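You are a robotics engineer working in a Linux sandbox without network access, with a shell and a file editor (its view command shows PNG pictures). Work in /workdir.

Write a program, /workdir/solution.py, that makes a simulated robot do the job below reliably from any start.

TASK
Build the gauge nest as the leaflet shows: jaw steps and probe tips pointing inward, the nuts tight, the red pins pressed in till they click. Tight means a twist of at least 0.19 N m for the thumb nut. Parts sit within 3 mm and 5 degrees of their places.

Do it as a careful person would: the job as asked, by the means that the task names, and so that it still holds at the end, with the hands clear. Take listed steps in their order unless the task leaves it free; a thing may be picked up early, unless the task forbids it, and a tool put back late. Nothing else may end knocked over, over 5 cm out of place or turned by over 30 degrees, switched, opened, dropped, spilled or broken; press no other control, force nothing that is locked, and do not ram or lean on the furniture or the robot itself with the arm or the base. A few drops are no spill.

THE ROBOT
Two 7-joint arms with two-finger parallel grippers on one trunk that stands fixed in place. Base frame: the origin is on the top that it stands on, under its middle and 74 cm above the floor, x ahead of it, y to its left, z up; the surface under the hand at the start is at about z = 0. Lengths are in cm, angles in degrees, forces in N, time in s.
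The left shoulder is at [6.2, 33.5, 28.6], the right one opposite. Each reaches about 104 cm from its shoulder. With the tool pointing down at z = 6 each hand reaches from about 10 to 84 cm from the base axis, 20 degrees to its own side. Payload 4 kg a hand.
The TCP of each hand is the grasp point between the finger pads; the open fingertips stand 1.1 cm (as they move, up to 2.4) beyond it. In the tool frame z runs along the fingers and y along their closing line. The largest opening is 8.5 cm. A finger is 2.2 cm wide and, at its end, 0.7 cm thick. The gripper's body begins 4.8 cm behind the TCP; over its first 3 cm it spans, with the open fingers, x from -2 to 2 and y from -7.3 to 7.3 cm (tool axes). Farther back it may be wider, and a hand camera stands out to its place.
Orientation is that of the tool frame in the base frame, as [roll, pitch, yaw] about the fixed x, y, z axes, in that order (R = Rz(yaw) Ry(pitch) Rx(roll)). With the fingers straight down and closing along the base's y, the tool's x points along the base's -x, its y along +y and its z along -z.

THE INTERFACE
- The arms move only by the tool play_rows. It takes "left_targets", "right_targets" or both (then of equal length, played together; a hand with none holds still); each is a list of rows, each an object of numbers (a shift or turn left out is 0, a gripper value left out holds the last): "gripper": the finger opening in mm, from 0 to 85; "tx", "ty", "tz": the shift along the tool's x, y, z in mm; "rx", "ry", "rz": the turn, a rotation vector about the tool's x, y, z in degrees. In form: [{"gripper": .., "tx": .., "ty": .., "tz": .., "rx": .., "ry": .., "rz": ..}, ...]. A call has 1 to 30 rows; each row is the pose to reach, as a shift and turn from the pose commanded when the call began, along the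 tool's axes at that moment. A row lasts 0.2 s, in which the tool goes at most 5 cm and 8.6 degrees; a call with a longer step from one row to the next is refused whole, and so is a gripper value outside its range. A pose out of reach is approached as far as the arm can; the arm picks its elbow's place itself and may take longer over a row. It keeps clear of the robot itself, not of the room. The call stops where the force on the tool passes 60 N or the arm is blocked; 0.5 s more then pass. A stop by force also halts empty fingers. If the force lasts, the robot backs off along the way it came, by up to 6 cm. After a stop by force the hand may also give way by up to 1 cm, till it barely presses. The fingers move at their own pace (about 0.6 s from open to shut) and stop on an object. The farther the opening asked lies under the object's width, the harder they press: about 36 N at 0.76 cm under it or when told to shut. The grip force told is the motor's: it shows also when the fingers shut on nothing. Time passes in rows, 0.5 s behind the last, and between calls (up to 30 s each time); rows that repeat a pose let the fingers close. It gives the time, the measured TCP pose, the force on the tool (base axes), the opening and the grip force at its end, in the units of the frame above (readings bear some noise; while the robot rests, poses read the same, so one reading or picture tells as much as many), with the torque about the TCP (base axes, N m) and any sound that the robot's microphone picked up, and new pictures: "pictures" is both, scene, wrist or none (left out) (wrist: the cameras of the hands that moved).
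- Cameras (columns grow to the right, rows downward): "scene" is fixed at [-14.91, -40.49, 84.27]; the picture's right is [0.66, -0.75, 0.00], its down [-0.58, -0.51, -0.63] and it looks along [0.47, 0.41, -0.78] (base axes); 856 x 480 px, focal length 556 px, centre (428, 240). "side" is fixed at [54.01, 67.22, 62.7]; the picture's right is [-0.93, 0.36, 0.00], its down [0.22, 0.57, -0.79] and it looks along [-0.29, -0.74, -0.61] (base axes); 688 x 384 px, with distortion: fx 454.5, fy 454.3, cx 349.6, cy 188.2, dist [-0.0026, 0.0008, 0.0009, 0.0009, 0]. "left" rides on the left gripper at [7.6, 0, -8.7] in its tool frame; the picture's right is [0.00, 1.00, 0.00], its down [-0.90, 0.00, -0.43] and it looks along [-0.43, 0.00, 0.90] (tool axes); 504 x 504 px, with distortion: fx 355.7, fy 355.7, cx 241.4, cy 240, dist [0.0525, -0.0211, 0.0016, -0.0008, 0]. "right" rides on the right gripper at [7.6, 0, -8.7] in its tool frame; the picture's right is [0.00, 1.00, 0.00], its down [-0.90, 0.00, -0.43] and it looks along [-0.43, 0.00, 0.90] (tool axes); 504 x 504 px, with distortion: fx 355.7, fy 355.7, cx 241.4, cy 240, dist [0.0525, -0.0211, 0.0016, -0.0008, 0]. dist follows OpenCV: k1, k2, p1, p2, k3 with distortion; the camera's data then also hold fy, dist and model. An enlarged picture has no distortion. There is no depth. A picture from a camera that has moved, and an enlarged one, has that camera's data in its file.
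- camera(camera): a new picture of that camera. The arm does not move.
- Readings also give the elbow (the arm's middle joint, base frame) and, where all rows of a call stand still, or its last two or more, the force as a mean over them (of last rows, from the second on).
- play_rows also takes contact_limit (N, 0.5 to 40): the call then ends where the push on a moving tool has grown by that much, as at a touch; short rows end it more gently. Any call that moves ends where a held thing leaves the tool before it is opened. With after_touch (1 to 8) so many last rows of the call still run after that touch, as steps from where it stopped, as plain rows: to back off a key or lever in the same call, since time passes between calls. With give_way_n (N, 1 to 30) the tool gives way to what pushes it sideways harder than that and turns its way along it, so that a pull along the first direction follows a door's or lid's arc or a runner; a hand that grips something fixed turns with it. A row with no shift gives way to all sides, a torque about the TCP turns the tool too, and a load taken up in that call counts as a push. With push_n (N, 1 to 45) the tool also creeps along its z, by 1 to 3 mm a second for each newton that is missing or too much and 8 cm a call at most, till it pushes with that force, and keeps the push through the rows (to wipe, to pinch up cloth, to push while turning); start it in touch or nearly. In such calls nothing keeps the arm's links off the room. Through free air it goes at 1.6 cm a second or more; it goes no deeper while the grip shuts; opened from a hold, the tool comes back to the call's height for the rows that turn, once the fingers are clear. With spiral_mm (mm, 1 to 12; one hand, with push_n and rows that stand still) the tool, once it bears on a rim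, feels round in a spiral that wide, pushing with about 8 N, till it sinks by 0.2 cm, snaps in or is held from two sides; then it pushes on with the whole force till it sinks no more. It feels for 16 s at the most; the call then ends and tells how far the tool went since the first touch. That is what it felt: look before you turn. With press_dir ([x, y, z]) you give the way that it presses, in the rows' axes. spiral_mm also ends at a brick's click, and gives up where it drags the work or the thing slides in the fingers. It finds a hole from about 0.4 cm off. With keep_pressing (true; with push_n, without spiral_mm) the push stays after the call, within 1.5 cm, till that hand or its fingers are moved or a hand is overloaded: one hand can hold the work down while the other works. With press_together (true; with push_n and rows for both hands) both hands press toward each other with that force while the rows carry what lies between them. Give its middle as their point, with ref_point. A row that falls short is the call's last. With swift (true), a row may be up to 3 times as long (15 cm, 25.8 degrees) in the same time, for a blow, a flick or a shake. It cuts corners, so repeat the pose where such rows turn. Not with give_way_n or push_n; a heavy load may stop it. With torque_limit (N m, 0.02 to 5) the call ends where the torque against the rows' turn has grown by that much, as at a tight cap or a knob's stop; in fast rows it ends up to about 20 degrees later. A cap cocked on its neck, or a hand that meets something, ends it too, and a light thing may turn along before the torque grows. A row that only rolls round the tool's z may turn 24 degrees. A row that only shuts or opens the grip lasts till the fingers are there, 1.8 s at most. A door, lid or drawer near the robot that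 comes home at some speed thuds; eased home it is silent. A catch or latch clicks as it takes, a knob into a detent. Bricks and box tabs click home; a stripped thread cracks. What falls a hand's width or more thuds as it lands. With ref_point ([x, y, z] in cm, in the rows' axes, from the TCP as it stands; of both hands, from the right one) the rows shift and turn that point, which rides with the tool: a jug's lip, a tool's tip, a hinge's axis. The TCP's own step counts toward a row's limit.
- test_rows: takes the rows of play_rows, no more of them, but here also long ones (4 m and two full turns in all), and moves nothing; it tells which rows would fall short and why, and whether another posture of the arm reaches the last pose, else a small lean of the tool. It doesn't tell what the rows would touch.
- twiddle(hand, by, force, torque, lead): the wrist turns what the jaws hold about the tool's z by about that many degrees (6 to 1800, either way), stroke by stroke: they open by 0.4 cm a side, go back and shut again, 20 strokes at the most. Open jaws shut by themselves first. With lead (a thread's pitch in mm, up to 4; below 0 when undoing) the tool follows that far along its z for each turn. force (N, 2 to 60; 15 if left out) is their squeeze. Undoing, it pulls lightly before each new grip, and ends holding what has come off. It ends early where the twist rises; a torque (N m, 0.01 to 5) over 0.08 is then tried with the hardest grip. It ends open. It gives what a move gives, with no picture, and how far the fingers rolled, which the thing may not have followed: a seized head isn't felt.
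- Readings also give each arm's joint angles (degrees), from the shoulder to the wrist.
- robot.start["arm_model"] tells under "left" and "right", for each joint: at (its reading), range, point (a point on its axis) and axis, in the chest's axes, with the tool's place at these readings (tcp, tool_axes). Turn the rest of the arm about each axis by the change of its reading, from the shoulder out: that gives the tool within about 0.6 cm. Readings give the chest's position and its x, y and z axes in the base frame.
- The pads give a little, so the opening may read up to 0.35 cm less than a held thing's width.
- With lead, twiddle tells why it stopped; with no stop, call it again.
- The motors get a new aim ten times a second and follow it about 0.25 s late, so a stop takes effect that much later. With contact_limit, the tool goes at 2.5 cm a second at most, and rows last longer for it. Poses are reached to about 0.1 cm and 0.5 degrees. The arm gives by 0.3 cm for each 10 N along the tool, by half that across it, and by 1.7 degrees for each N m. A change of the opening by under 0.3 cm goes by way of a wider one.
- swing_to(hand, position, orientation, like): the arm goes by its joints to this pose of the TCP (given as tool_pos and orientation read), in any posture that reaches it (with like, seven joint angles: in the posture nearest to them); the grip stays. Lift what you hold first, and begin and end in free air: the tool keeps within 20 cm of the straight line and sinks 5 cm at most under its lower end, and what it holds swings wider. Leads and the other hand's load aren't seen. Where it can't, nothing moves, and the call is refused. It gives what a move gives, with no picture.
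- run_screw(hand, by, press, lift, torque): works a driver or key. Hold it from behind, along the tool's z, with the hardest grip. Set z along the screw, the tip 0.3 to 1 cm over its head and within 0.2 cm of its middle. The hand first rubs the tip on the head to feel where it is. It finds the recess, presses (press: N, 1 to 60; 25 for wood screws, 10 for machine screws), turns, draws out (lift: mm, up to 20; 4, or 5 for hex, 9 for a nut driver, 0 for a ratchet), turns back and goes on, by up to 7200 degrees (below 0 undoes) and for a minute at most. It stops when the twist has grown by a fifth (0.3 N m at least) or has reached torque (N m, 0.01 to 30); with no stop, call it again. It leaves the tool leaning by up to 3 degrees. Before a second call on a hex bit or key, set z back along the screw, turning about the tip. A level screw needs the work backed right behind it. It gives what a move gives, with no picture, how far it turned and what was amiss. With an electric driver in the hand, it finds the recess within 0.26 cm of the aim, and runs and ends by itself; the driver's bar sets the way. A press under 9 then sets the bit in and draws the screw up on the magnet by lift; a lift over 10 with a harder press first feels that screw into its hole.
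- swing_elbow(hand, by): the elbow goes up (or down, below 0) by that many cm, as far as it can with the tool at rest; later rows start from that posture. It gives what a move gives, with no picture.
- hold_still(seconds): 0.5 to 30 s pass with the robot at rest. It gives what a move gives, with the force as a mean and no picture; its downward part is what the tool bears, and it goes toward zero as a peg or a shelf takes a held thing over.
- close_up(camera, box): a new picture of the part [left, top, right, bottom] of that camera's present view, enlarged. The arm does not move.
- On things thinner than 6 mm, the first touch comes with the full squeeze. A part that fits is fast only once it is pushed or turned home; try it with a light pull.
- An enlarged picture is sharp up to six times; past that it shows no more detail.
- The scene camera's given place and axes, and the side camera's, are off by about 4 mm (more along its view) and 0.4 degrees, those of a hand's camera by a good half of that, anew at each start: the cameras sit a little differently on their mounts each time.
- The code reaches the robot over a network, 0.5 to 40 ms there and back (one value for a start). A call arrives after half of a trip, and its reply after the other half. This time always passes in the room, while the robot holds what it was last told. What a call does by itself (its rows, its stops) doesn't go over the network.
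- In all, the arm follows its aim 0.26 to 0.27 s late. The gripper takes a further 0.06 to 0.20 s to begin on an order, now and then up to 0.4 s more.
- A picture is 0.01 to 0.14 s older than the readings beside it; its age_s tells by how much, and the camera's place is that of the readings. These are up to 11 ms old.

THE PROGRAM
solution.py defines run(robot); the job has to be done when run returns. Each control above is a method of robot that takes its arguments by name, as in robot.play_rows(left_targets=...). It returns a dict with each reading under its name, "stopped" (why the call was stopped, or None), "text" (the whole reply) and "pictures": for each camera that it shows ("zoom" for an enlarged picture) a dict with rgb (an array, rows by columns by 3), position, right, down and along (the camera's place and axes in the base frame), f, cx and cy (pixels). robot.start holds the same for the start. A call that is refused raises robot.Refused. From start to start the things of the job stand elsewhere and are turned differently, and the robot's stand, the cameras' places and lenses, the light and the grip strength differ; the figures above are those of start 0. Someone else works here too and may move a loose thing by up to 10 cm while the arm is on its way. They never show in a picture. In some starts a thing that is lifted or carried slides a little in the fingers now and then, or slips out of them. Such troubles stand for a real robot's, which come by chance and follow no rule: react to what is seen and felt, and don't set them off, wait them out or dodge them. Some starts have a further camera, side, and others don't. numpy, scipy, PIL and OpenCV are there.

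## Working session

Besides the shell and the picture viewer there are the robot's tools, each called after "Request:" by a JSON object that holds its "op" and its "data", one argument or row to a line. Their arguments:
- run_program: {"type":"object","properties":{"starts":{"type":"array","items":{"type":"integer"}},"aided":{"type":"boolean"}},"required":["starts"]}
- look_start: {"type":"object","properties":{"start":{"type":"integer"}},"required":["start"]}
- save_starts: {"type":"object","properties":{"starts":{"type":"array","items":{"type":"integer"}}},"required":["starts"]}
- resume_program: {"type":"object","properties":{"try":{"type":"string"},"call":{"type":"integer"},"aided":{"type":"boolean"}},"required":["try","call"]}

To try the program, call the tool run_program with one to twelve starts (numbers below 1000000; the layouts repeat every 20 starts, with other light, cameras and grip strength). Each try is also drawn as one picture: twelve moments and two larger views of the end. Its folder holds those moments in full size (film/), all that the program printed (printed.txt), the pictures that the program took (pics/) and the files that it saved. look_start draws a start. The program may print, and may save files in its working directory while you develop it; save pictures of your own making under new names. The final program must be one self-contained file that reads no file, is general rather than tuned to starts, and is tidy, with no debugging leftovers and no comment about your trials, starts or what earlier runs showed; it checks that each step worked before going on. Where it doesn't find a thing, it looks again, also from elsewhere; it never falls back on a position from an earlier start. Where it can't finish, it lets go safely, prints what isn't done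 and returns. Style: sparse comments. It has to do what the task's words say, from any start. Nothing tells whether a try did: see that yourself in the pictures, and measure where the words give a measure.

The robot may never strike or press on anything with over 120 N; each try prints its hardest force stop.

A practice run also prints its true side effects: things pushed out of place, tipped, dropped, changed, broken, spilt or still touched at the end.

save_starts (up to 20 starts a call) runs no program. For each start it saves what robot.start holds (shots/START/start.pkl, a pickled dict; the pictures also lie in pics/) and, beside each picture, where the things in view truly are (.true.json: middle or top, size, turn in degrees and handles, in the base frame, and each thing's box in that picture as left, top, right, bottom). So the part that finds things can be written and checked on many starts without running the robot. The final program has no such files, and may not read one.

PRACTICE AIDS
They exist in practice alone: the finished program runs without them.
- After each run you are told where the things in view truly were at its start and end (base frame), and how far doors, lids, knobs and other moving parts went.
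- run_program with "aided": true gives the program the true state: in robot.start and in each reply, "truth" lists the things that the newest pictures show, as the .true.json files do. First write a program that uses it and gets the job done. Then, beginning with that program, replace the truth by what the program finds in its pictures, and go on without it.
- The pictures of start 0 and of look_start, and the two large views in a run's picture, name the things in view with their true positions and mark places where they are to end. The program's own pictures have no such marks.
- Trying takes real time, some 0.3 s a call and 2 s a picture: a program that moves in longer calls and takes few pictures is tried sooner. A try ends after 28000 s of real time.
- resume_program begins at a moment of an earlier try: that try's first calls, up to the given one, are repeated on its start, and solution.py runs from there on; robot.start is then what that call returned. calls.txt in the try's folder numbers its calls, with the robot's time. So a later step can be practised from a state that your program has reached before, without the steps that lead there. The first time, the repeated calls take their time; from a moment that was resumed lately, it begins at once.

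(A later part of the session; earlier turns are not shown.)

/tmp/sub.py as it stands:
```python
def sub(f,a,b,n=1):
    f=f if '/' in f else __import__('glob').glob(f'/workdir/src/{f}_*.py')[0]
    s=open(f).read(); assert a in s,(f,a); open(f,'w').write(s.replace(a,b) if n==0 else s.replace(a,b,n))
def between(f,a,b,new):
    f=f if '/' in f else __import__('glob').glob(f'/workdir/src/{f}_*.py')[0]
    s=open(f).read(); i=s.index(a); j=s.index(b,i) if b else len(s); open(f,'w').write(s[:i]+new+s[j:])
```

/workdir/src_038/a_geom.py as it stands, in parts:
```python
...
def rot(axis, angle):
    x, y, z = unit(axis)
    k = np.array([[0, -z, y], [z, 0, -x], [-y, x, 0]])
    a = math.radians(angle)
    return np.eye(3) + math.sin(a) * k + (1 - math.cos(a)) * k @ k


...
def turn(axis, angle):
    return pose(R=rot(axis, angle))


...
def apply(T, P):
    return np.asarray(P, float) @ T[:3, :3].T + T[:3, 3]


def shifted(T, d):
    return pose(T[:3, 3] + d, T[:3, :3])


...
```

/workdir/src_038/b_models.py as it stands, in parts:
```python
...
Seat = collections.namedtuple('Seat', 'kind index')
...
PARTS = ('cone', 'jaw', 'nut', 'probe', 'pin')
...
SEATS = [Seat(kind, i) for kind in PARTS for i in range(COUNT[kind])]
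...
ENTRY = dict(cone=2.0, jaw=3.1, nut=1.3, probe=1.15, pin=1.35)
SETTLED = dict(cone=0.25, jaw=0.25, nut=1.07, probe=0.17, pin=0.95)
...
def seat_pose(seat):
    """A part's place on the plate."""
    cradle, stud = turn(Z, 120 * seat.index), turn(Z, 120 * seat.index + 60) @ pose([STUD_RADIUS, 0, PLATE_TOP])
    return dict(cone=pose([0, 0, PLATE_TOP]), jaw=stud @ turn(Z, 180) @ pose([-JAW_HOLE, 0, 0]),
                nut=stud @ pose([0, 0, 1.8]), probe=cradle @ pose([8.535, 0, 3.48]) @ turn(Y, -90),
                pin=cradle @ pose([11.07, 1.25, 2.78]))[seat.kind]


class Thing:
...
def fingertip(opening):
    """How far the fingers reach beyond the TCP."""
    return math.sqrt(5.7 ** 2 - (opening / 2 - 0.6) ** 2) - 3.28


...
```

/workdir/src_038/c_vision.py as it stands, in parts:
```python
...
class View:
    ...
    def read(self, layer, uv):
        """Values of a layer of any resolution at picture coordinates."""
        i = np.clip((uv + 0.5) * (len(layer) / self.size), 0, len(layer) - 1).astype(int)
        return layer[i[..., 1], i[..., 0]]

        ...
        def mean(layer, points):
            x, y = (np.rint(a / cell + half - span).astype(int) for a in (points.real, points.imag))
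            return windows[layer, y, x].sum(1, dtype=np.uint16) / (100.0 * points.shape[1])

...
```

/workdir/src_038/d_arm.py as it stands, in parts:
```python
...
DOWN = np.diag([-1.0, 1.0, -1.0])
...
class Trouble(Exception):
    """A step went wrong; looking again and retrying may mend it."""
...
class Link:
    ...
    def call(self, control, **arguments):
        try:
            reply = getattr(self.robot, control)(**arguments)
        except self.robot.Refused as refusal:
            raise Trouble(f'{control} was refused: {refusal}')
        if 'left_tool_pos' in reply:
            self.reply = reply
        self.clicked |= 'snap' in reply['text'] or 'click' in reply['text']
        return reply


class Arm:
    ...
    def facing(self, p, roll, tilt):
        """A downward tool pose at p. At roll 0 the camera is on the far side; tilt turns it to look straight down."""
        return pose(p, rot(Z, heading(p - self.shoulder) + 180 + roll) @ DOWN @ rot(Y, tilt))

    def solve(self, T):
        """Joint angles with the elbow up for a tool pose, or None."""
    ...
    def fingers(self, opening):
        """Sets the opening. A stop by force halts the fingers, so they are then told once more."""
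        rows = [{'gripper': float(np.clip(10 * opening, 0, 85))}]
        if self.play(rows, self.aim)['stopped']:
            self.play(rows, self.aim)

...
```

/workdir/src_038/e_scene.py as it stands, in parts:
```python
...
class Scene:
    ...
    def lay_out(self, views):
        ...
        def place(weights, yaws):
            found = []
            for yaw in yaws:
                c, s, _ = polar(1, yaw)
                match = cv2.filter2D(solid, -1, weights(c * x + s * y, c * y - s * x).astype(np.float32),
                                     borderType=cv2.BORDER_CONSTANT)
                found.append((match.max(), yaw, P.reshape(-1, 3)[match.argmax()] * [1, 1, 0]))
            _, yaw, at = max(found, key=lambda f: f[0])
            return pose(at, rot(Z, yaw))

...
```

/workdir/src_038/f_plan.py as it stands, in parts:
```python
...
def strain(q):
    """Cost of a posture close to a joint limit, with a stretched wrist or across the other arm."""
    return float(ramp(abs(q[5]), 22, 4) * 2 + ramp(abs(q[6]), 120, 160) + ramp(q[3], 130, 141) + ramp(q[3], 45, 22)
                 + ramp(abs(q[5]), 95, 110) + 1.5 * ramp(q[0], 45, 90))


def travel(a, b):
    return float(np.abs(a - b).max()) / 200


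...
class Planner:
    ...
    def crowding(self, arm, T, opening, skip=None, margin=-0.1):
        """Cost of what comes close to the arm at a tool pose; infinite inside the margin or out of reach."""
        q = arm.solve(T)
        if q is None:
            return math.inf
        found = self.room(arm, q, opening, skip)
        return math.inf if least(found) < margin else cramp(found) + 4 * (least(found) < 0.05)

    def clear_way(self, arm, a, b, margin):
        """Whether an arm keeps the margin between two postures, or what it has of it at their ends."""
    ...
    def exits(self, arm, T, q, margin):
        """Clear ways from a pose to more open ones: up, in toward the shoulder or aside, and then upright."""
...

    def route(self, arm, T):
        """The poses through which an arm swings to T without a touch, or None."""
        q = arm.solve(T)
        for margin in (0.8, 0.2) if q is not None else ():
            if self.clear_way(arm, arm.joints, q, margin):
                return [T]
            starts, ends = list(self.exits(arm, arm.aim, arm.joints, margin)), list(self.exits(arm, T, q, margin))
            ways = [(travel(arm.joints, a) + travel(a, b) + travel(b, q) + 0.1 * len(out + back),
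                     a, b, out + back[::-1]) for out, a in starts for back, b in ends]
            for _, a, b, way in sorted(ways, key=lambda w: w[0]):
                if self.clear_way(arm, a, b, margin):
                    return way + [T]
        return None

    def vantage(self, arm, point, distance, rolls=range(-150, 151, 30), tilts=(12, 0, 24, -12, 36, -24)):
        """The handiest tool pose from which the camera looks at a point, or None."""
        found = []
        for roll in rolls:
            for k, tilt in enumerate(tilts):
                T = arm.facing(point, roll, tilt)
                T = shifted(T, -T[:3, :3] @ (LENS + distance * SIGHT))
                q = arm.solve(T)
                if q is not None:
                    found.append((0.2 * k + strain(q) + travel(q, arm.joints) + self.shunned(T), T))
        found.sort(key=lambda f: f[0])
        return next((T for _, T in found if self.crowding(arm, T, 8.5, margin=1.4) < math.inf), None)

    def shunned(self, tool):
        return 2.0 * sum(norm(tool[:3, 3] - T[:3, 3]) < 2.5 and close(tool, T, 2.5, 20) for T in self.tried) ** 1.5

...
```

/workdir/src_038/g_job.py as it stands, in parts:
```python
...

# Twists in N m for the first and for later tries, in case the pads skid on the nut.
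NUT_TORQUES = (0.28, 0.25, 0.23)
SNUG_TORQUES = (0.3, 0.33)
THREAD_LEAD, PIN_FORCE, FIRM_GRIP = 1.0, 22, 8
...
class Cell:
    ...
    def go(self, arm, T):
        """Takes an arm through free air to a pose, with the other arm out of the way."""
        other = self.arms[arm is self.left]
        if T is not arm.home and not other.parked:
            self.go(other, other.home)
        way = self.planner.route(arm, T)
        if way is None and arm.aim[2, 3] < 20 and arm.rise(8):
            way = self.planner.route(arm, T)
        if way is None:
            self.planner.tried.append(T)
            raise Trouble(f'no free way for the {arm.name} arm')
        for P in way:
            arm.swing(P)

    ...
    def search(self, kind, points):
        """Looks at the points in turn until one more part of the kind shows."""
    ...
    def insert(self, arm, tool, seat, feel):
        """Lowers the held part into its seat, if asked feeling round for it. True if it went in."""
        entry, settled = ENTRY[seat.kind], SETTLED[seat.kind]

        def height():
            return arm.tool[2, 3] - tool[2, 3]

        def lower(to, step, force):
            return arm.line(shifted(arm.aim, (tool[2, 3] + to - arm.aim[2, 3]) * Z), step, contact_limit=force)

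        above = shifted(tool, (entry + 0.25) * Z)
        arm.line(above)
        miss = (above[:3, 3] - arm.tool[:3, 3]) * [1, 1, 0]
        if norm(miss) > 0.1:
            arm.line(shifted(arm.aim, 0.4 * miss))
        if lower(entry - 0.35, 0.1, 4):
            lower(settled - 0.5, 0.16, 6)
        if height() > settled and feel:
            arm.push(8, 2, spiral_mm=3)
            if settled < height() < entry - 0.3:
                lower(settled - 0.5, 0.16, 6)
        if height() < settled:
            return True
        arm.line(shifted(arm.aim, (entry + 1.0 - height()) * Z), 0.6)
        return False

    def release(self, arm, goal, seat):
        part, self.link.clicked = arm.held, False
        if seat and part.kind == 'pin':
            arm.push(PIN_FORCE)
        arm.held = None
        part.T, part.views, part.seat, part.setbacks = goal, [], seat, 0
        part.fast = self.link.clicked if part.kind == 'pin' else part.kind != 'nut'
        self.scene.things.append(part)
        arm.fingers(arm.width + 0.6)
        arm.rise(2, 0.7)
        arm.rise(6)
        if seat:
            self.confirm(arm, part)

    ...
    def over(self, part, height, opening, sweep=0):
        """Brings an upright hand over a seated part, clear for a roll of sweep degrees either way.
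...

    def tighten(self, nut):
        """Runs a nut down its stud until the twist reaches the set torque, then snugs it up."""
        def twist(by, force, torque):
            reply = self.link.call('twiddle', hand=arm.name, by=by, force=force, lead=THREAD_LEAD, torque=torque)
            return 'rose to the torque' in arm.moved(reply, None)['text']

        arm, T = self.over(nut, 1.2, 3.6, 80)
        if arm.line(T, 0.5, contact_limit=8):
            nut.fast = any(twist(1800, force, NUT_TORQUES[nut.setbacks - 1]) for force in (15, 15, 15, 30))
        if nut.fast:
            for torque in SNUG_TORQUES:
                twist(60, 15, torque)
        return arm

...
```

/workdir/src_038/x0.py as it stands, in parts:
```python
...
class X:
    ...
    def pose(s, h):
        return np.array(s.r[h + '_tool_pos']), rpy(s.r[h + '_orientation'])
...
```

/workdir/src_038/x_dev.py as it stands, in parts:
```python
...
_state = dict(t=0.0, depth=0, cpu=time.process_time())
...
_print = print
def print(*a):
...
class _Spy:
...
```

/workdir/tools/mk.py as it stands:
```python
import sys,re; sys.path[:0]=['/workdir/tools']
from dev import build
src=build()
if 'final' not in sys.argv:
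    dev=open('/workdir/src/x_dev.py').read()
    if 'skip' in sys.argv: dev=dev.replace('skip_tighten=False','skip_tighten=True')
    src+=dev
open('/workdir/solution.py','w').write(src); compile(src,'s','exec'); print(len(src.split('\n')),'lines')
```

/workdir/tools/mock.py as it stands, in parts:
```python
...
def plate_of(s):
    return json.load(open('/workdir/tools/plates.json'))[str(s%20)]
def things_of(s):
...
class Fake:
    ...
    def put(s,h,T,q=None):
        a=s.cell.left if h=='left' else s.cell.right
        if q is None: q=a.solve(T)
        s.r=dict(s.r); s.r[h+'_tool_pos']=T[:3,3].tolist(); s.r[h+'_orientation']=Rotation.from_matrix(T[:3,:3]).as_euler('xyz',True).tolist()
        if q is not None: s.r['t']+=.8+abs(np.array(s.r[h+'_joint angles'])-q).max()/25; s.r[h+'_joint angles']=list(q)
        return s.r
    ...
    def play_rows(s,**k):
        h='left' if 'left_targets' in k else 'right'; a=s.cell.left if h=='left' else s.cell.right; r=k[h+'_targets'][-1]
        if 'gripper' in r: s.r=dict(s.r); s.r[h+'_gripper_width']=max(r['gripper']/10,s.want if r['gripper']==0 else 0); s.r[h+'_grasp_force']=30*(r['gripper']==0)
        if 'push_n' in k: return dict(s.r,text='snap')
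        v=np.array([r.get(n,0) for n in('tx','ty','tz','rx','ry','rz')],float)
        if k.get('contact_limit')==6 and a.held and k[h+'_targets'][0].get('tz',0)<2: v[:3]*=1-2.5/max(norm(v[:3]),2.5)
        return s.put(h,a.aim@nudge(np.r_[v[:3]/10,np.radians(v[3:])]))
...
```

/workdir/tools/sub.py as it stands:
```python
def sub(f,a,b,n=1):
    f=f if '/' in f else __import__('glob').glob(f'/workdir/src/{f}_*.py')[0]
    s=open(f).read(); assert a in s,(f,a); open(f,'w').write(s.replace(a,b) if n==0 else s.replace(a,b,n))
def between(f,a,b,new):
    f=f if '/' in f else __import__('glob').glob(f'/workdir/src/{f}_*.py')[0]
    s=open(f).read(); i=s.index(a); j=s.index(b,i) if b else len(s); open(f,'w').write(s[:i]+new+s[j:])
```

Request:
{"op": "resume_program", "data": {
  "try": "038_start5014",
  "call": 430
}}

```text
start 5014: the program ran to its end; ended at 1434 s after 2 calls; force stops 0; side effects: gn pin2 is still touched; picture: runs/041_start5014/film.png
truly, at the start (base frame, cm): centring cone middle [25.2, 3.1, 2.6], turned -48.0 degrees; stepped jaw middle [15.2, 9.4, 0.9], turned -123.0 degrees; gauge probe middle [22.4, 19.3, 2.2], turned -180.0 degrees; stepped jaw middle [31.5, -9.4, 0.9], turned 1.0 degrees; gauge probe middle [38.0, 49.6, 0.8], turned -165.0 degrees; stepped jaw middle [12.8, -1.7, 0.9], turned 151.0 degrees; gauge probe middle [41.5, 13.1, 2.0], turned 107.0 degrees; thumb nut middle [52.5, -15.9, 0.9], turned -163.0 degrees; locking pin middle [50.7, -6.2, 1.5], turned -31.0 degrees; thumb nut middle [42.2, 3.0, 0.9], turned -15.0 degrees; locking pin middle [28.9, -19.8, 1.5], turned -175.0 degrees; thumb nut middle [22.3, -9.6, 0.9], turned -51.0 degrees; locking pin middle [48.0, 12.1, 1.5], turned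 116.0 degrees; leaflet middle [60.9, 18.0, 13.3], turned -90.0 degrees; pin stand middle [40.5, -6.5, 1.3], turned -90.0 degrees; probe rest middle [38.0, 41.5, 1.3], turned -90.0 degrees
truly, at the end (base frame, cm): centring cone middle [33.0, 18.0, 3.8], turned -39.0 degrees; stepped jaw middle [35.7, 13.3, 2.1], turned -60.0 degrees; gauge probe middle [41.5, 18.0, 3.5], turned 0.0 degrees; stepped jaw middle [35.7, 22.7, 2.1], turned 60.0 degrees; gauge probe middle [28.7, 25.4, 3.5], turned 120.0 degrees; stepped jaw middle [27.6, 18.0, 2.1], turned -180.0 degrees; gauge probe middle [28.8, 10.6, 3.5], turned -120.0 degrees; thumb nut middle [26.6, 18.0, 3.8], turned -175.0 degrees; locking pin middle [44.1, 19.3, 4.3], turned -50.0 degrees; thumb nut middle [36.2, 12.5, 3.8], turned -39.0 degrees; locking pin middle [26.4, 26.9, 4.3], turned 50.0 degrees; thumb nut middle [36.2, 23.5, 3.8], turned -78.0 degrees; locking pin middle [28.6, 7.8, 4.3], turned 98.0 degrees; probe rest middle [38.0, 41.5, 1.3], turned -90.0 degrees; leaflet middle [60.9, 18.0, 13.3], turned -90.0 degrees; pin stand middle [40.5, -6.5, 1.3], turned -90.0 degrees
lower 1431.6 [24.68, 26.06, 5.68] 26.6 stopped in row 3 (right hand): the force on the tool changed by as much as was asked; the commanded pose now lies on the row's line, as far along as the tool got
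push 1433.7 [24.68, 26.07, 5.2] 26.6 heard: snap
```

Request:
{"op": "resume_program", "data": {
  "try": "038_start6016",
  "call": 321
}}

```text
start 6016: the program ran to its end; ended at 1647 s after 12 calls; force stops 0; side effects: none; picture: runs/042_start6016/film.png
truly, at the start (base frame, cm): centring cone middle [8.5, -23.0, 2.6], turned -43.0 degrees; stepped jaw middle [45.7, -14.4, 0.9], turned -14.0 degrees; gauge probe middle [36.7, 9.5, 2.0], turned -78.0 degrees; stepped jaw middle [10.7, -4.7, 0.9], turned 2.0 degrees; gauge probe middle [22.0, 41.6, 0.8], turned -163.0 degrees; stepped jaw middle [9.6, -11.8, 0.9], turned 23.0 degrees; gauge probe middle [42.1, 43.3, 0.9], turned 53.0 degrees; thumb nut middle [36.7, 1.6, 0.9], turned 95.0 degrees; locking pin middle [29.1, 19.9, 2.7], turned 144.0 degrees; thumb nut middle [22.9, -26.7, 0.9], turned -176.0 degrees; locking pin middle [33.5, -20.6, 1.5], turned 5.0 degrees; thumb nut middle [11.3, 11.5, 0.9], turned 162.0 degrees; locking pin middle [15.0, -0.5, 1.5], turned 33.0 degrees; pin stand middle [35.5, -11.5, 1.3], turned -90.0 degrees; leaflet middle [55.0, 14.7, 13.3], turned -90.0 degrees; probe rest middle [33.2, 37.8, 1.3], turned -91.0 degrees
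truly, at the end (base frame, cm): centring cone middle [28.0, 13.0, 3.8], turned -38.0 degrees; stepped jaw middle [22.6, 13.0, 2.1], turned -180.0 degrees; gauge probe middle [42.0, -26.9, 0.8], turned -90.0 degrees; stepped jaw middle [30.7, 8.3, 2.1], turned -60.0 degrees; gauge probe middle [22.0, 41.6, 0.8], turned -163.0 degrees; stepped jaw middle [30.7, 17.7, 2.1], turned 60.0 degrees; gauge probe middle [42.1, 43.3, 0.9], turned 53.0 degrees; thumb nut middle [21.6, 13.0, 3.8], turned 96.0 degrees; locking pin middle [26.0, -7.1, 1.5], turned 151.0 degrees; thumb nut middle [31.2, 7.5, 3.8], turned 176.0 degrees; locking pin middle [33.5, -20.6, 1.5], turned 5.0 degrees; thumb nut middle [31.2, 18.6, 3.8], turned 136.0 degrees; locking pin middle [15.0, -0.5, 1.5], turned 33.0 degrees; probe rest middle [33.2, 37.8, 1.3], turned -91.0 degrees; pin stand middle [35.5, -11.5, 1.3], turned -90.0 degrees; leaflet middle [55.0, 14.7, 13.3], turned -90.0 degrees
0.19 1488.4 [21.59, 12.99, 6.08] 0.1 fingers rolled: 1.0 | strokes: 2 | stopped: the twist at the wrist rose to the torque asked for
0.21 1499.9 [21.59, 12.99, 6.06] 0.1 fingers rolled: 1.0 | strokes: 2 | stopped: the twist at the wrist rose to the torque asked for
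0.21 1511.1 [21.57, 13.0, 6.04] 0.0 fingers rolled: 0.0 | strokes: 2 | stopped: the twist at the wrist rose to the torque asked for
0.23 1527.8 [21.55, 12.98, 6.04] 0.2 fingers rolled: 90.0 | strokes: 3
0.23 1549.7 [21.52, 12.97, 6.06] 0.0 fingers rolled: 90.0 | strokes: 2
0.25 1564.3 [21.6, 13.02, 6.1] 0.1 fingers rolled: 90.0 | strokes: 2
0.25 1587.0 [21.61, 13.03, 6.07] 0.0 fingers rolled: 90.0 | strokes: 2
0.28 1602.6 [21.61, 13.01, 6.12] 0.0 fingers rolled: 65.0 | strokes: 2 | stopped: the twist at the wrist rose to the torque asked for
0.21 1627.1 [21.6, 13.02, 6.16] 0.1 fingers rolled: 90.0 | strokes: 3
0.21 1645.4 [21.59, 13.04, 6.2] 0.0 fingers rolled: 2.0 | strokes: 2 | stopped: the twist at the wrist rose to the torque asked for
shut 1646.5 [21.59, 13.04, 6.2] 21.4
```

```bash
cd /workdir && cp tools/final_038.py solution.py
```

```text
(no output)
```

```bash
cd /workdir && export OMP_NUM_THREADS=1 OPENBLAS_NUM_THREADS=1 && diff -r src src_038 && python - <<'E'
import sys; sys.path.insert(0,'tools')
from sub import *
between('g',"# Twists in N m for the first","SNUG_TORQUES","""# Squeeze in N and twist in N m, call by call. The twist asked goes down in case the pads skid on the nut.
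NUT_TWISTS = ((15, 0.28), (15, 0.28), (15, 0.28), (30, 0.25), (30, 0.22), (30, 0.2))
""")
sub('g',"            nut.fast = any(twist(1800, force, NUT_TORQUES[nut.setbacks - 1]) for force in (15, 15, 15, 30))\n",
        "            nut.fast = any(twist(1800, force, torque) for force, torque in NUT_TWISTS)\n")
between('g',"        found = []\n        for arm, roll in itertools.product(self.arms, range(-150, 151, 15)):","    def tighten(self",'''        def options(arm):
            for roll in range(-150, 151, 15):
                T = arm.facing(apply(arm.nest @ seat_pose(part.seat), (height + fingertip(opening)) * Z), roll, 0)
                poses = [T @ turn(Z, r) for r in range(-sweep, sweep + 1, 20)] + [shifted(T, 4 * Z)]
                cost = np.mean([self.planner.crowding(arm, P, opening, part) for P in poses])
                if cost < math.inf:
                    cost += np.mean([strain(arm.solve(P)) for P in poses]) + travel(arm.solve(T), arm.joints)
                    yield cost + self.planner.shunned(T), arm, T

        best = [found for arm in self.arms for found in sorted(options(arm), key=lambda f: f[0])[:3]]
        for _, arm, T in sorted(best, key=lambda f: f[0]):
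            self.planner.tried.append(T)
            with contextlib.suppress(Trouble):
                self.go(arm, shifted(T, 4 * Z))
                arm.fingers(opening)
                return arm, T
        raise Trouble(f'no room over the {part.kind}')

''')
sub('g',"        entry, settled = ENTRY[seat.kind], SETTLED[seat.kind]\n","        entry, settled, self.link.clicked = ENTRY[seat.kind], SETTLED[seat.kind], False\n")
sub('g',"        part, self.link.clicked = arm.held, False\n","        part = arm.held\n")
sub('d',"        self.clicked |= 'snap' in reply['text'] or 'click' in reply['text']\n","        self.clicked |= bool(re.search('heard:.*(snap|click)', reply['text']))\n")
sub('/workdir/tools/mock.py',"text='snap'","text='heard: snap'")
E
sed -n 1,21p src/a_geom.py; grep -h -o "heard[^|]*" runs/0*/log.txt | sort | uniq -c | sort -rn | head; grep -h "snap\|click" runs/0*/log.txt | grep -v "heard: snap" | cut -c1-260 | head -5; sed -n 57,75p tools/mock.py; cat tools/dev.py | head -30
```

```text
"""Builds the gauge nest: cone, jaws, thumb nuts, probes, locking pins.

Lengths are in cm and angles in degrees. A pose is a 4x4 matrix.
"""
import collections
import contextlib
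import functools
import itertools
import math

import cv2
import numpy as np
from scipy import ndimage
from scipy.spatial import cKDTree
from scipy.spatial.transform import Rotation

X, Y, Z = np.eye(3)


# ---------------------------------------------------------------- poses

    101 heard: snap
      1 heard: thud
      1 heard: snap 
    except (Trouble,Defeat) as e: S._print('FATAL',e)
    L=S._log
    S._print(n,'open',len(c.undone()),'free',sum(' free ' in l and 'TROU' not in l for l in L),'picks',sum(' pick ' in l and '<-' not in l for l in L),'troubles',sum('TROUBLE' in l for l in L),'sim %.0f cpu %.0f'%(f.r['t'],time.process_time()-t),flush=True)
    open(f'/tmp/mock{n}.txt','w').write('\n'.join(L))
if __name__=='__main__':
    for n in sys.argv[1:]: dry(int(n))
import sys,glob,pickle,time,types
sys.path[:0]=['/workdir/tools']
from lm import sheet,load
from truth import truth
def build(upto='z'):
    return ''.join(open(f).read() for f in sorted(glob.glob('/workdir/src/[a-w]_*.py')) if f.split('/')[-1][0]<=upto)
def module(upto='z'):
    import os; d=f'/tmp/m{os.getpid()}'; os.makedirs(d,exist_ok=True); open(d+'/sol_dev.py','w').write(build(upto))
    sys.path.insert(0,d); import sol_dev; return sol_dev
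def overlay(S,view,things,gamma=.7,k=1):
    import numpy as np, cv2
    im=(255*(view.rgb/255.)**gamma).astype(np.uint8).copy()
    if k!=1: im=cv2.resize(im,None,fx=k,fy=k,interpolation=cv2.INTER_CUBIC)
    for t in things:
        W,n,_=view.edges(t,t.T)
        for u in (view.project(W)+.5)*k-.5: im[int(round(u[1])),int(round(u[0]))]=(255,0,255)
    return im
def compare(S,things,s):
    import numpy as np
    out=[];left=[t for t in things if t.kind not in('plate',)]
    for t in truth(s):
        k=t['name'].split()[-1]; c=np.array(t['centre'])
        mid=lambda o:(S.apply(o.T,[0,9.65,13.3]) if k=='leaflet' else S.apply(o.T,S.apply(S.inv(o.T),o.middle)))
        m=sorted([o for o in left if o.kind==k],key=lambda o:S.norm(mid(o)-c))
        if not m or S.norm(mid(m[0])-c)>2.5: out.append(f'MISS {k}{c.tolist()}'); continue
        o=m[0]; left.remove(o); e=mid(o)-c; note=''
        if k=='jaw' and (abs(S.wrap(S.heading(o.T[:3,0])-t['yaw']-180))>4 or o.T[2,2]<.99): note=f' yaw{S.wrap(S.heading(o.T[:3,0])-t["yaw"]-180):.0f} up{o.T[2,2]:.2f}'
        if k=='probe' and abs(S.wrap(S.heading(o.T[:3,2])-t['yaw']-180))>5: note=f' yaw{S.wrap(S.heading(o.T[:3,2])-t["yaw"]-180):.0f}'
        if k in('pin','nut','cone') and abs(S.angle_between(o.T[:3,2],S.Z)-t['tilt'])>5: note=f' tilt{S.angle_between(o.T[:3,2],S.Z):.0f}/{t["tilt"]}'
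        if S.norm(e)>(1.5 if k=='leaflet' else .45) or note: out.append(f'{k}{c.tolist()} e{np.round(e,1).tolist()}{note} s{o.score:.2f} n{len(o.views)}')
```

```bash
cd /workdir && export OMP_NUM_THREADS=1 OPENBLAS_NUM_THREADS=1 && python - <<'E'
import sys; sys.path.insert(0,'tools')
from sub import *
sub('a',"import math\n","import math\nimport re\n")
sub('g',"        entry, settled, self.link.clicked = ENTRY[seat.kind], SETTLED[seat.kind], False\n","        entry, settled = ENTRY[seat.kind], SETTLED[seat.kind]\n        self.link.clicked = False\n")
E
cat > /tmp/over_test.py <<'E'
import sys; sys.path.insert(0,'/workdir/tools')
from mock import *
def cell(n):
    f=Fake(n); c=Cell(S._Spy(f)); f.cell=c; p=plate_of(n); sc=c.scene
    sc.plate=Thing('plate',pose([p[0],p[1],0],rot(Z,p[2]))); sc.things=[sc.plate]+[t for t in things_of(n) if t.kind not in PARTS]
    sc.table=np.array([[-38,-64],[38,-64],[38,64],[-38,64]],float)+p[:2]
    for s in SEATS:
        t=Thing(s.kind,sc.plate.T@seat_pose(s)); t.seat=s; sc.things.append(t)
    for a in c.arms: a.nest=sc.plate.T; f.put(a.name,a.home); a.aim=a.home
    return f,c
f,c=cell(14)
T=pose([24.68,26.06,13.2],Rotation.from_euler('xyz',[-177.8,-63,24],True).as_matrix())
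q=c.right.solve(T); print('q',np.round(q)); f.put('right',T); f.r['right_gripper_width']=2.8; c.link.reply=f.r; c.right.aim=T
pin=[t for t in c.scene.things if t.seat==Seat('pin',1)][0]
S._state['echo']=True
t=time.process_time(); arm,P=c.over(pin,3.0,0); S._print(arm.name,np.round(P[:3,3],1),'cpu',time.process_time()-t)
E
timeout 300 python /tmp/over_test.py 2>&1 | cut -c1-170 | tail -30
```

```text
q [ 97.  51.   0. 102. -87. -58.  30.]
   0.0 #0 go right P[26.38,26.96,12.17]y26t0
  30.6 #1   . play_rows right 3  [24.68,26.06,21.2] F [-0.4,-0.4,-0.1] w 2.8 
  31.6 #2   . swing_to right   [24.68,26.06,24.2] F [-0.4,-0.4,-0.1] w 2.8 
  35.8 #3   . swing_to right   [19.85,10.8,35.2] F [-0.4,-0.4,-0.1] w 2.8 
  40.3 #4   . swing_to right   [26.38,26.96,12.17] F [-0.4,-0.4,-0.1] w 2.8 
  41.1 #5 . play_rows right 1  [26.38,26.96,12.17] F [-0.4,-0.4,-0.1] w 0.0 
right [26.4 27.   8.2] cpu 2.2794108619999998
```

```bash
cd /workdir && export OMP_NUM_THREADS=1 OPENBLAS_NUM_THREADS=1 && nproc && sed -e 's/^S._state\[.echo.\]=True/r0=c.planner.route; c.planner.route=lambda a,T: None if a is c.right and T is not a.home else r0(a,T); S._state["echo"]=True/' /tmp/over_test.py > /tmp/over_test2.py && timeout 200 python /tmp/over_test2.py 2>&1 | cut -c1-140 | tail -20; seq 0 19 | timeout 500 xargs -P 4 -n 1 python tools/mock.py 2>&1 | sort -n | tail -22
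```

```text
1
q [ 97.  51.   0. 102. -87. -58.  30.]
   0.0 #0 go right P[26.38,26.96,12.17]y26t0
  30.6 #1   . play_rows right 3  [24.68,26.06,21.2] F [-0.4,-0.4,-0.1] w 2.8 
  30.6 #1   !! TROUBLE no free way for the right arm
  30.6 #1 go right P[26.38,26.96,12.17]y-64t0
  30.6 #1   !! TROUBLE no free way for the right arm
  30.6 #1 go right P[26.38,26.96,12.17]y-109t0
  30.6 #1   !! TROUBLE no free way for the right arm
Traceback (most recent call last):
  File "/tmp/over_test2.py", line 16, in <module>
    t=time.process_time(); arm,P=c.over(pin,3.0,0); S._print(arm.name,np.round(P[:3,3],1),'cpu',time.process_time()-t)
                                 ~~~~~~^^^^^^^^^^^
  File "/tmp/m10515/sol_mock.py", line 1855, in over
    raise Trouble(f'no room over the {part.kind}')
sol_mock.Trouble: no room over the pin
0 open 0 free 0 picks 15 troubles 0 sim 451 cpu 85
1 open 0 free 0 picks 16 troubles 0 sim 457 cpu 78
2 open 0 free 0 picks 16 troubles 0 sim 426 cpu 88
3 open 0 free 0 picks 14 troubles 0 sim 405 cpu 60
4 open 0 free 0 picks 15 troubles 0 sim 429 cpu 69
5 open 0 free 1 picks 15 troubles 1 sim 427 cpu 74
6 open 0 free 0 picks 14 troubles 0 sim 409 cpu 80
7 open 0 free 0 picks 13 troubles 0 sim 361 cpu 56
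8 open 0 free 0 picks 14 troubles 0 sim 415 cpu 78
9 open 0 free 0 picks 17 troubles 0 sim 459 cpu 65
10 open 0 free 0 picks 14 troubles 0 sim 407 cpu 54
```

```bash
cd /workdir && export OMP_NUM_THREADS=1 OPENBLAS_NUM_THREADS=1 && python - <<'E'
import sys; sys.path.insert(0,'tools')
from sub import *
between('f',"    def route(self, arm, T):","    def vantage(",'''    def route(self, arm, T, start=None):
        """The poses through which an arm swings to T without a touch, from a start pose or where it is; or None."""
        start, first = (arm.aim, arm.joints) if start is None else (start, arm.solve(start))
        q = arm.solve(T)
        for margin in (0.8, 0.2) if q is not None else ():
            if self.clear_way(arm, first, q, margin):
                return [T]
            starts, ends = list(self.exits(arm, start, first, margin)), list(self.exits(arm, T, q, margin))
            ways = [(travel(first, a) + travel(a, b) + travel(b, q) + 0.1 * len(out + back), a, b, out + back[::-1])
                    for out, a in starts for back, b in ends]
            for _, a, b, way in sorted(ways, key=lambda w: w[0]):
                if self.clear_way(arm, a, b, margin):
                    return way + [T]
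        return None

    def detour(self, arm, T):
        """A route by way of the arm's home, or None."""
        onward = self.route(arm, T, arm.home)
        back = onward and self.route(arm, arm.home)
        return back and back + onward

''')
sub('g',"""            way = self.planner.route(arm, T)
        if way is None:
""","""            way = self.planner.route(arm, T)
        if way is None and not arm.parked and T is not arm.home:
            way = self.planner.detour(arm, T)
        if way is None:
""")
E
sed -e 's/^S._state\[.echo.\]=True/r0=c.planner.route; c.planner.route=lambda a,T,s=None: None if s is None and T is not a.home else r0(a,T,s); S._state["echo"]=True/' /tmp/over_test.py > /tmp/over_test2.py && timeout 200 python /tmp/over_test2.py 2>&1 | cut -c1-140 | tail -20
cat > /tmp/over_test3.py <<'E'
exec(open('/tmp/over_test.py').read().split('f,c=cell(14)')[0])
rng=np.random.default_rng(1); tot=bad=det=0
for n in (14,0,9,19,2,3,15):
    f,c=cell(n); d0=c.planner.detour; used=[]
    c.planner.detour=lambda a,T:(used.append(1),d0(a,T))[1]
    for pin in [t for t in c.scene.things if t.kind=='pin']:
        k=0
        for _ in range(400):
            arm=c.arms[rng.integers(2)]; lean=rng.uniform(40,63); az=rng.uniform(0,360)
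            R=rot(Z,az)@DOWN@rot(Y,lean*rng.choice([-1,1])); T=pose(apply(pin.T,2.4*Z)-1.9*R[:,2],R)
            if c.planner.crowding(arm,T,2.7,pin,-.03)==math.inf or c.planner.crowding(arm,shifted(T,6*Z),2.7,pin,.5)==math.inf: continue
            T=shifted(T,8*Z)
            if arm.solve(T) is None: continue
            for a in c.arms: f.put(a.name,a.home); a.aim=a.home
            f.put(arm.name,T); f.r[arm.name+'_gripper_width']=2.8; c.link.reply=f.r; arm.aim=T; c.planner.tried=[]
            tot+=1
            try: c.over(pin,3.0,0)
            except Trouble as e: bad+=1; S._print('FAIL',n,pin.seat,arm.name,np.round(arm.joints),e)
            k+=1
            if k==6: break
    det+=len(used); S._print(n,'cases',tot,'failed',bad,'detours',det,flush=True)
E
timeout 400 python /tmp/over_test3.py 2>&1 | tail -20
```

```text
q [ 97.  51.   0. 102. -87. -58.  30.]
   0.0 #0 go right P[26.38,26.96,12.17]y26t0
  30.6 #1   . play_rows right 3  [24.68,26.06,21.2] F [-0.4,-0.4,-0.1] w 2.8 
  36.9 #2   . swing_to right   [34.0,-38.0,46.0] F [-0.4,-0.4,-0.1] w 2.8 
  40.9 #3   . swing_to right   [26.38,26.96,12.17] F [-0.4,-0.4,-0.1] w 2.8 
  41.7 #4 . play_rows right 1  [26.38,26.96,12.17] F [-0.4,-0.4,-0.1] w 0.0 
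right [26.4 27.   8.2] cpu 0.21903963400000004
14 cases 18 failed 0 detours 0
0 cases 36 failed 0 detours 0
9 cases 54 failed 0 detours 0
19 cases 72 failed 0 detours 0
2 cases 90 failed 0 detours 0
3 cases 108 failed 0 detours 0
15 cases 126 failed 0 detours 0
```

```bash
cd /workdir && python tools/mk.py
```

```text
2171 lines
```

Request:
{"op": "run_program", "data": {
  "starts": [5014,6016,7017]
}}

```text
start 5014: the program ran to its end; ended at 1670 s after 519 calls; force stops 0; side effects: none; picture: runs/043_start5014/film.png
truly, at the start (base frame, cm): centring cone middle [25.2, 3.1, 2.6], turned -48.0 degrees; stepped jaw middle [15.2, 9.4, 0.9], turned -123.0 degrees; gauge probe middle [22.4, 19.3, 2.2], turned -180.0 degrees; stepped jaw middle [31.5, -9.4, 0.9], turned 1.0 degrees; gauge probe middle [38.0, 49.6, 0.8], turned -165.0 degrees; stepped jaw middle [12.8, -1.7, 0.9], turned 151.0 degrees; gauge probe middle [41.5, 13.1, 2.0], turned 107.0 degrees; thumb nut middle [52.5, -15.9, 0.9], turned -163.0 degrees; locking pin middle [50.7, -6.2, 1.5], turned -31.0 degrees; thumb nut middle [42.2, 3.0, 0.9], turned -15.0 degrees; locking pin middle [28.9, -19.8, 1.5], turned -175.0 degrees; thumb nut middle [22.3, -9.6, 0.9], turned -51.0 degrees; locking pin middle [48.0, 12.1, 1.5], turned 116.0 degrees; leaflet middle [60.9, 18.0, 13.3], turned -90.0 degrees; pin stand middle [40.5, -6.5, 1.3], turned -90.0 degrees; probe rest middle [38.0, 41.5, 1.3], turned -90.0 degrees
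truly, at the end (base frame, cm): centring cone middle [33.0, 18.0, 3.8], turned 32.0 degrees; stepped jaw middle [35.7, 13.3, 2.1], turned -60.0 degrees; gauge probe middle [28.7, 10.5, 3.5], turned -120.0 degrees; stepped jaw middle [35.7, 22.7, 2.1], turned 60.0 degrees; gauge probe middle [41.6, 18.0, 3.5], turned 0.0 degrees; stepped jaw middle [27.6, 18.0, 2.1], turned -180.0 degrees; gauge probe middle [28.8, 25.4, 3.5], turned 120.0 degrees; thumb nut middle [26.6, 18.0, 3.8], turned -156.0 degrees; locking pin middle [28.6, 7.8, 4.3], turned -3.0 degrees; thumb nut middle [36.2, 12.5, 3.8], turned -16.0 degrees; locking pin middle [26.4, 26.9, 4.3], turned 147.0 degrees; thumb nut middle [36.2, 23.5, 3.8], turned -23.0 degrees; locking pin middle [44.1, 19.3, 4.3], turned 130.0 degrees; probe rest middle [38.0, 41.5, 1.3], turned -90.0 degrees
The gauge nest is built.
troubles: {'the jaw slipped out': 3, 'swing_to was refused: it found no way th': 1}

start 6016: the program ran to its end; ended at 1403 s after 435 calls; force stops 0; side effects: none; picture: runs/043_start6016/film.png
truly, at the start (base frame, cm): centring cone middle [8.5, -23.0, 2.6], turned -43.0 degrees; stepped jaw middle [45.7, -14.4, 0.9], turned -14.0 degrees; gauge probe middle [36.7, 9.5, 2.0], turned -78.0 degrees; stepped jaw middle [10.7, -4.7, 0.9], turned 2.0 degrees; gauge probe middle [22.0, 41.6, 0.8], turned -163.0 degrees; stepped jaw middle [9.6, -11.8, 0.9], turned 23.0 degrees; gauge probe middle [42.1, 43.3, 0.9], turned 53.0 degrees; thumb nut middle [36.7, 1.6, 0.9], turned 95.0 degrees; locking pin middle [29.1, 19.9, 2.7], turned 144.0 degrees; thumb nut middle [22.9, -26.7, 0.9], turned -176.0 degrees; locking pin middle [33.5, -20.6, 1.5], turned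 5.0 degrees; thumb nut middle [11.3, 11.5, 0.9], turned 162.0 degrees; locking pin middle [15.0, -0.5, 1.5], turned 33.0 degrees; pin stand middle [35.5, -11.5, 1.3], turned -90.0 degrees; leaflet middle [55.0, 14.7, 13.3], turned -90.0 degrees; probe rest middle [33.2, 37.8, 1.3], turned -91.0 degrees
truly, at the end (base frame, cm): centring cone middle [28.0, 13.0, 3.8], turned -31.0 degrees; stepped jaw middle [22.6, 13.0, 2.1], turned -180.0 degrees; gauge probe middle [36.5, 13.0, 3.5], turned 0.0 degrees; stepped jaw middle [30.7, 8.3, 2.1], turned -60.0 degrees; gauge probe middle [23.7, 20.5, 3.5], turned 120.0 degrees; stepped jaw middle [30.7, 17.7, 2.1], turned 60.0 degrees; gauge probe middle [23.7, 5.5, 3.5], turned -120.0 degrees; thumb nut middle [31.2, 18.6, 3.8], turned 58.0 degrees; locking pin middle [23.6, 2.8, 4.3], turned 155.0 degrees; thumb nut middle [21.6, 13.0, 3.8], turned 92.0 degrees; locking pin middle [21.4, 21.9, 4.3], turned 13.0 degrees; thumb nut middle [31.2, 7.5, 3.8], turned 89.0 degrees; locking pin middle [39.1, 14.3, 4.3], turned 68.0 degrees; probe rest middle [33.2, 37.8, 1.3], turned -91.0 degrees
The gauge nest is built.
troubles: {}

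start 7017: the program ran to its end; ended at 1723 s after 583 calls; force stops 0; side effects: none; picture: runs/043_start7017/film.png
truly, at the start (base frame, cm): centring cone middle [45.6, 10.2, 2.6], turned 66.0 degrees; stepped jaw middle [13.5, 8.3, 0.9], turned 28.0 degrees; gauge probe middle [42.7, 26.5, 0.8], turned 129.0 degrees; stepped jaw middle [14.8, -25.0, 0.9], turned -48.0 degrees; gauge probe middle [25.2, 22.3, 2.0], turned 169.0 degrees; stepped jaw middle [26.1, 2.3, 0.9], turned -19.0 degrees; gauge probe middle [29.1, 33.1, 0.8], turned -39.0 degrees; thumb nut middle [52.1, -22.5, 0.9], turned -117.0 degrees; locking pin middle [32.3, 20.0, 2.7], turned -4.0 degrees; thumb nut middle [19.5, -8.7, 0.9], turned -167.0 degrees; locking pin middle [17.2, -3.8, 1.5], turned -146.0 degrees; thumb nut middle [50.2, -10.1, 0.9], turned 78.0 degrees; locking pin middle [21.3, 10.7, 1.5], turned 158.0 degrees; pin stand middle [40.5, -6.5, 1.3], turned -90.0 degrees; leaflet middle [60.8, 17.8, 13.3], turned -89.0 degrees; probe rest middle [38.0, 41.5, 1.3], turned -90.0 degrees
truly, at the end (base frame, cm): centring cone middle [33.0, 18.0, 3.8], turned 54.0 degrees; stepped jaw middle [35.7, 13.4, 2.1], turned -60.0 degrees; gauge probe middle [28.7, 25.5, 3.5], turned 120.0 degrees; stepped jaw middle [35.7, 22.7, 2.1], turned 60.0 degrees; gauge probe middle [28.7, 10.6, 3.5], turned -120.0 degrees; stepped jaw middle [27.5, 18.0, 2.1], turned -180.0 degrees; gauge probe middle [41.5, 18.0, 3.5], turned 0.0 degrees; thumb nut middle [36.2, 23.6, 3.8], turned -61.0 degrees; locking pin middle [44.0, 19.3, 4.3], turned 130.0 degrees; thumb nut middle [36.2, 12.5, 3.8], turned 116.0 degrees; locking pin middle [28.6, 7.8, 4.3],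 turned 180.0 degrees; thumb nut middle [26.6, 18.0, 3.8], turned -35.0 degrees; locking pin middle [26.4, 27.0, 4.3], turned 136.0 degrees; probe rest middle [38.0, 41.5, 1.3], turned -90.0 degrees
The gauge nest is built.
troubles: {'the jaw slipped out': 2, 'swing_to was refused: it found no way th': 4, 'a place cannot be looked at': 1, 'the nut slipped out': 1, 'the probe could not be taken': 1, 'the pin slipped out': 2}
```

```bash
cd /workdir && python tools/mk.py final && for s in 5014 6016 7017; do d=$(ls -d runs/*_start$s | tail -1); echo == $d; grep -h "TROUBLE\|heard" $d/log.txt | cut -c1-170; done; d=$(ls -d runs/*_start6016 | tail -1); grep twiddle $d/log.txt | sed 's/F \[[^]]*\]//; s/the twist at the wrist //' | cut -c1-190
```

```text
2010 lines
== runs/043_start5014
 314.8 #143       !! TROUBLE the jaw slipped out
 459.4 #201     !! TROUBLE the jaw slipped out
 590.6 #238       !! TROUBLE swing_to was refused: it found no way there; nothing moved
 627.4 #257       !! TROUBLE the jaw slipped out
1579.5 #462       . play_rows left 8 {'push_n': 22} [44.06,19.26,7.06] F [-4.8,2.1,21.2] w 1.48 heard: snap
1617.8 #488       . play_rows left 8 {'push_n': 22} [28.57,7.79,6.96] F [-3.8,3.3,23.2] w 1.48 heard: snap
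1655.8 #511       . play_rows right 8 {'push_n': 22} [26.91,26.96,7.31] F [-2.0,-9.8,22.5] w 1.47 heard: snap
== runs/043_start6016
1316.9 #380       . play_rows left 8 {'push_n': 22} [39.13,14.29,6.95] F [-4.8,2.9,21.1] w 1.49 heard: snap
1358.7 #405       . play_rows right 8 {'push_n': 22} [23.94,2.53,6.97] F [-4.1,-4.3,20.8] w 1.47 heard: snap
1391.0 #427       . play_rows right 8 {'push_n': 22} [21.77,21.79,6.97] F [-1.9,-6.1,21.5] w 1.53 heard: snap
== runs/043_start7017
 316.6 #136     !! TROUBLE the jaw slipped out
 335.0 #151     !! TROUBLE the jaw slipped out
 366.6 #168       !! TROUBLE swing_to was refused: it found no way there; nothing moved
 443.9 #210       !! TROUBLE a place cannot be looked at
 764.0 #283       !! TROUBLE the nut slipped out
1387.0 #411     !! TROUBLE the probe could not be taken
1503.4 #474       . play_rows right 8 {'push_n': 22} [28.93,7.51,7.29] F [-0.9,-4.4,20.9] w 1.48 heard: snap
1534.2 #495       . play_rows right 8 {'push_n': 22} [44.17,19.37,7.0] F [-4.3,-7.1,21.1] w 1.48 heard: snap
1562.0 #512       !! TROUBLE the pin slipped out
1614.2 #531       . swing_to right   [30.59,-0.55,14.4] F [-0.5,-0.1,-0.4] w 0.01 heard: thud | stopped (right hand): the held thing left the tool; the commanded pose is 
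1614.2 #531       !! TROUBLE the pin slipped out
1653.2 #547       !! TROUBLE swing_to was refused: it found no way there; nothing moved
1653.2 #548       !! TROUBLE swing_to was refused: it found no way there; nothing moved
1664.2 #550       !! TROUBLE swing_to was refused: it found no way there; nothing moved
1711.4 #575       . play_rows right 8 {'push_n': 22} [26.78,26.96,7.77] F [-1.2,-7.9,22.6] w 1.47 heard: snap
 451.6 #197   . twiddle left  {'by': 1800, 'torque': 0.28} [31.2,7.55,6.15]  w 3.71 fingers rolled: 930.0 | strokes: 6
 523.6 #198   . twiddle left  {'by': 1800, 'torque': 0.28} [31.21,7.47,5.95]  w 3.71 fingers rolled: 900.0 | strokes: 6
 572.4 #199   . twiddle left  {'by': 1800, 'torque': 0.28} [31.21,7.45,5.73]  w 3.71 fingers rolled: 342.0 | strokes: 5 | stopped: rose to the torque asked for
 592.9 #200   . twiddle left  {'by': 60, 'torque': 0.3} [31.19,7.47,5.72]  w 3.71 fingers rolled: 60.0 | strokes: 3
 607.4 #201   . twiddle left  {'by': 60, 'torque': 0.33} [31.17,7.48,5.69]  w 3.62 fingers rolled: 60.0 | strokes: 2
 712.0 #229   . twiddle right  {'by': 1800, 'torque': 0.28} [31.2,18.63,6.38]  w 3.71 fingers rolled: 960.0 | strokes: 6
 783.7 #230   . twiddle right  {'by': 1800, 'torque': 0.28} [31.15,18.57,6.09]  w 3.6 fingers rolled: 900.0 | strokes: 6
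 844.6 #231   . twiddle right  {'by': 1800, 'torque': 0.28} [31.19,18.55,6.02]  w 3.68 fingers rolled: 359.0 | strokes: 7 | stopped: rose to the torque asked for
 851.5 #232   . twiddle right  {'by': 60, 'torque': 0.3} [31.19,18.57,6.04]  w 3.86 fingers rolled: 60.0 | strokes: 1
 864.5 #233   . twiddle right  {'by': 60, 'torque': 0.33} [31.22,18.58,6.04]  w 3.64 fingers rolled: 60.0 | strokes: 1
 989.7 #262   . twiddle right  {'by': 1800, 'torque': 0.28} [21.58,13.0,6.29]  w 3.7 fingers rolled: 880.0 | strokes: 6
1061.4 #263   . twiddle right  {'by': 1800, 'torque': 0.28} [21.57,12.98,6.07]  w 3.64 fingers rolled: 900.0 | strokes: 6
1113.4 #264   . twiddle right  {'by': 1800, 'torque': 0.28} [21.59,13.04,6.01]  w 3.64 fingers rolled: 426.0 | strokes: 5 | stopped: rose to the torque asked for
1121.0 #265   . twiddle right  {'by': 60, 'torque': 0.3} [21.58,13.02,5.99]  w 3.67 fingers rolled: 60.0 | strokes: 1
1135.7 #266   . twiddle right  {'by': 60, 'torque': 0.33} [21.56,13.07,5.98]  w 3.69 fingers rolled: 60.0 | strokes: 2
```

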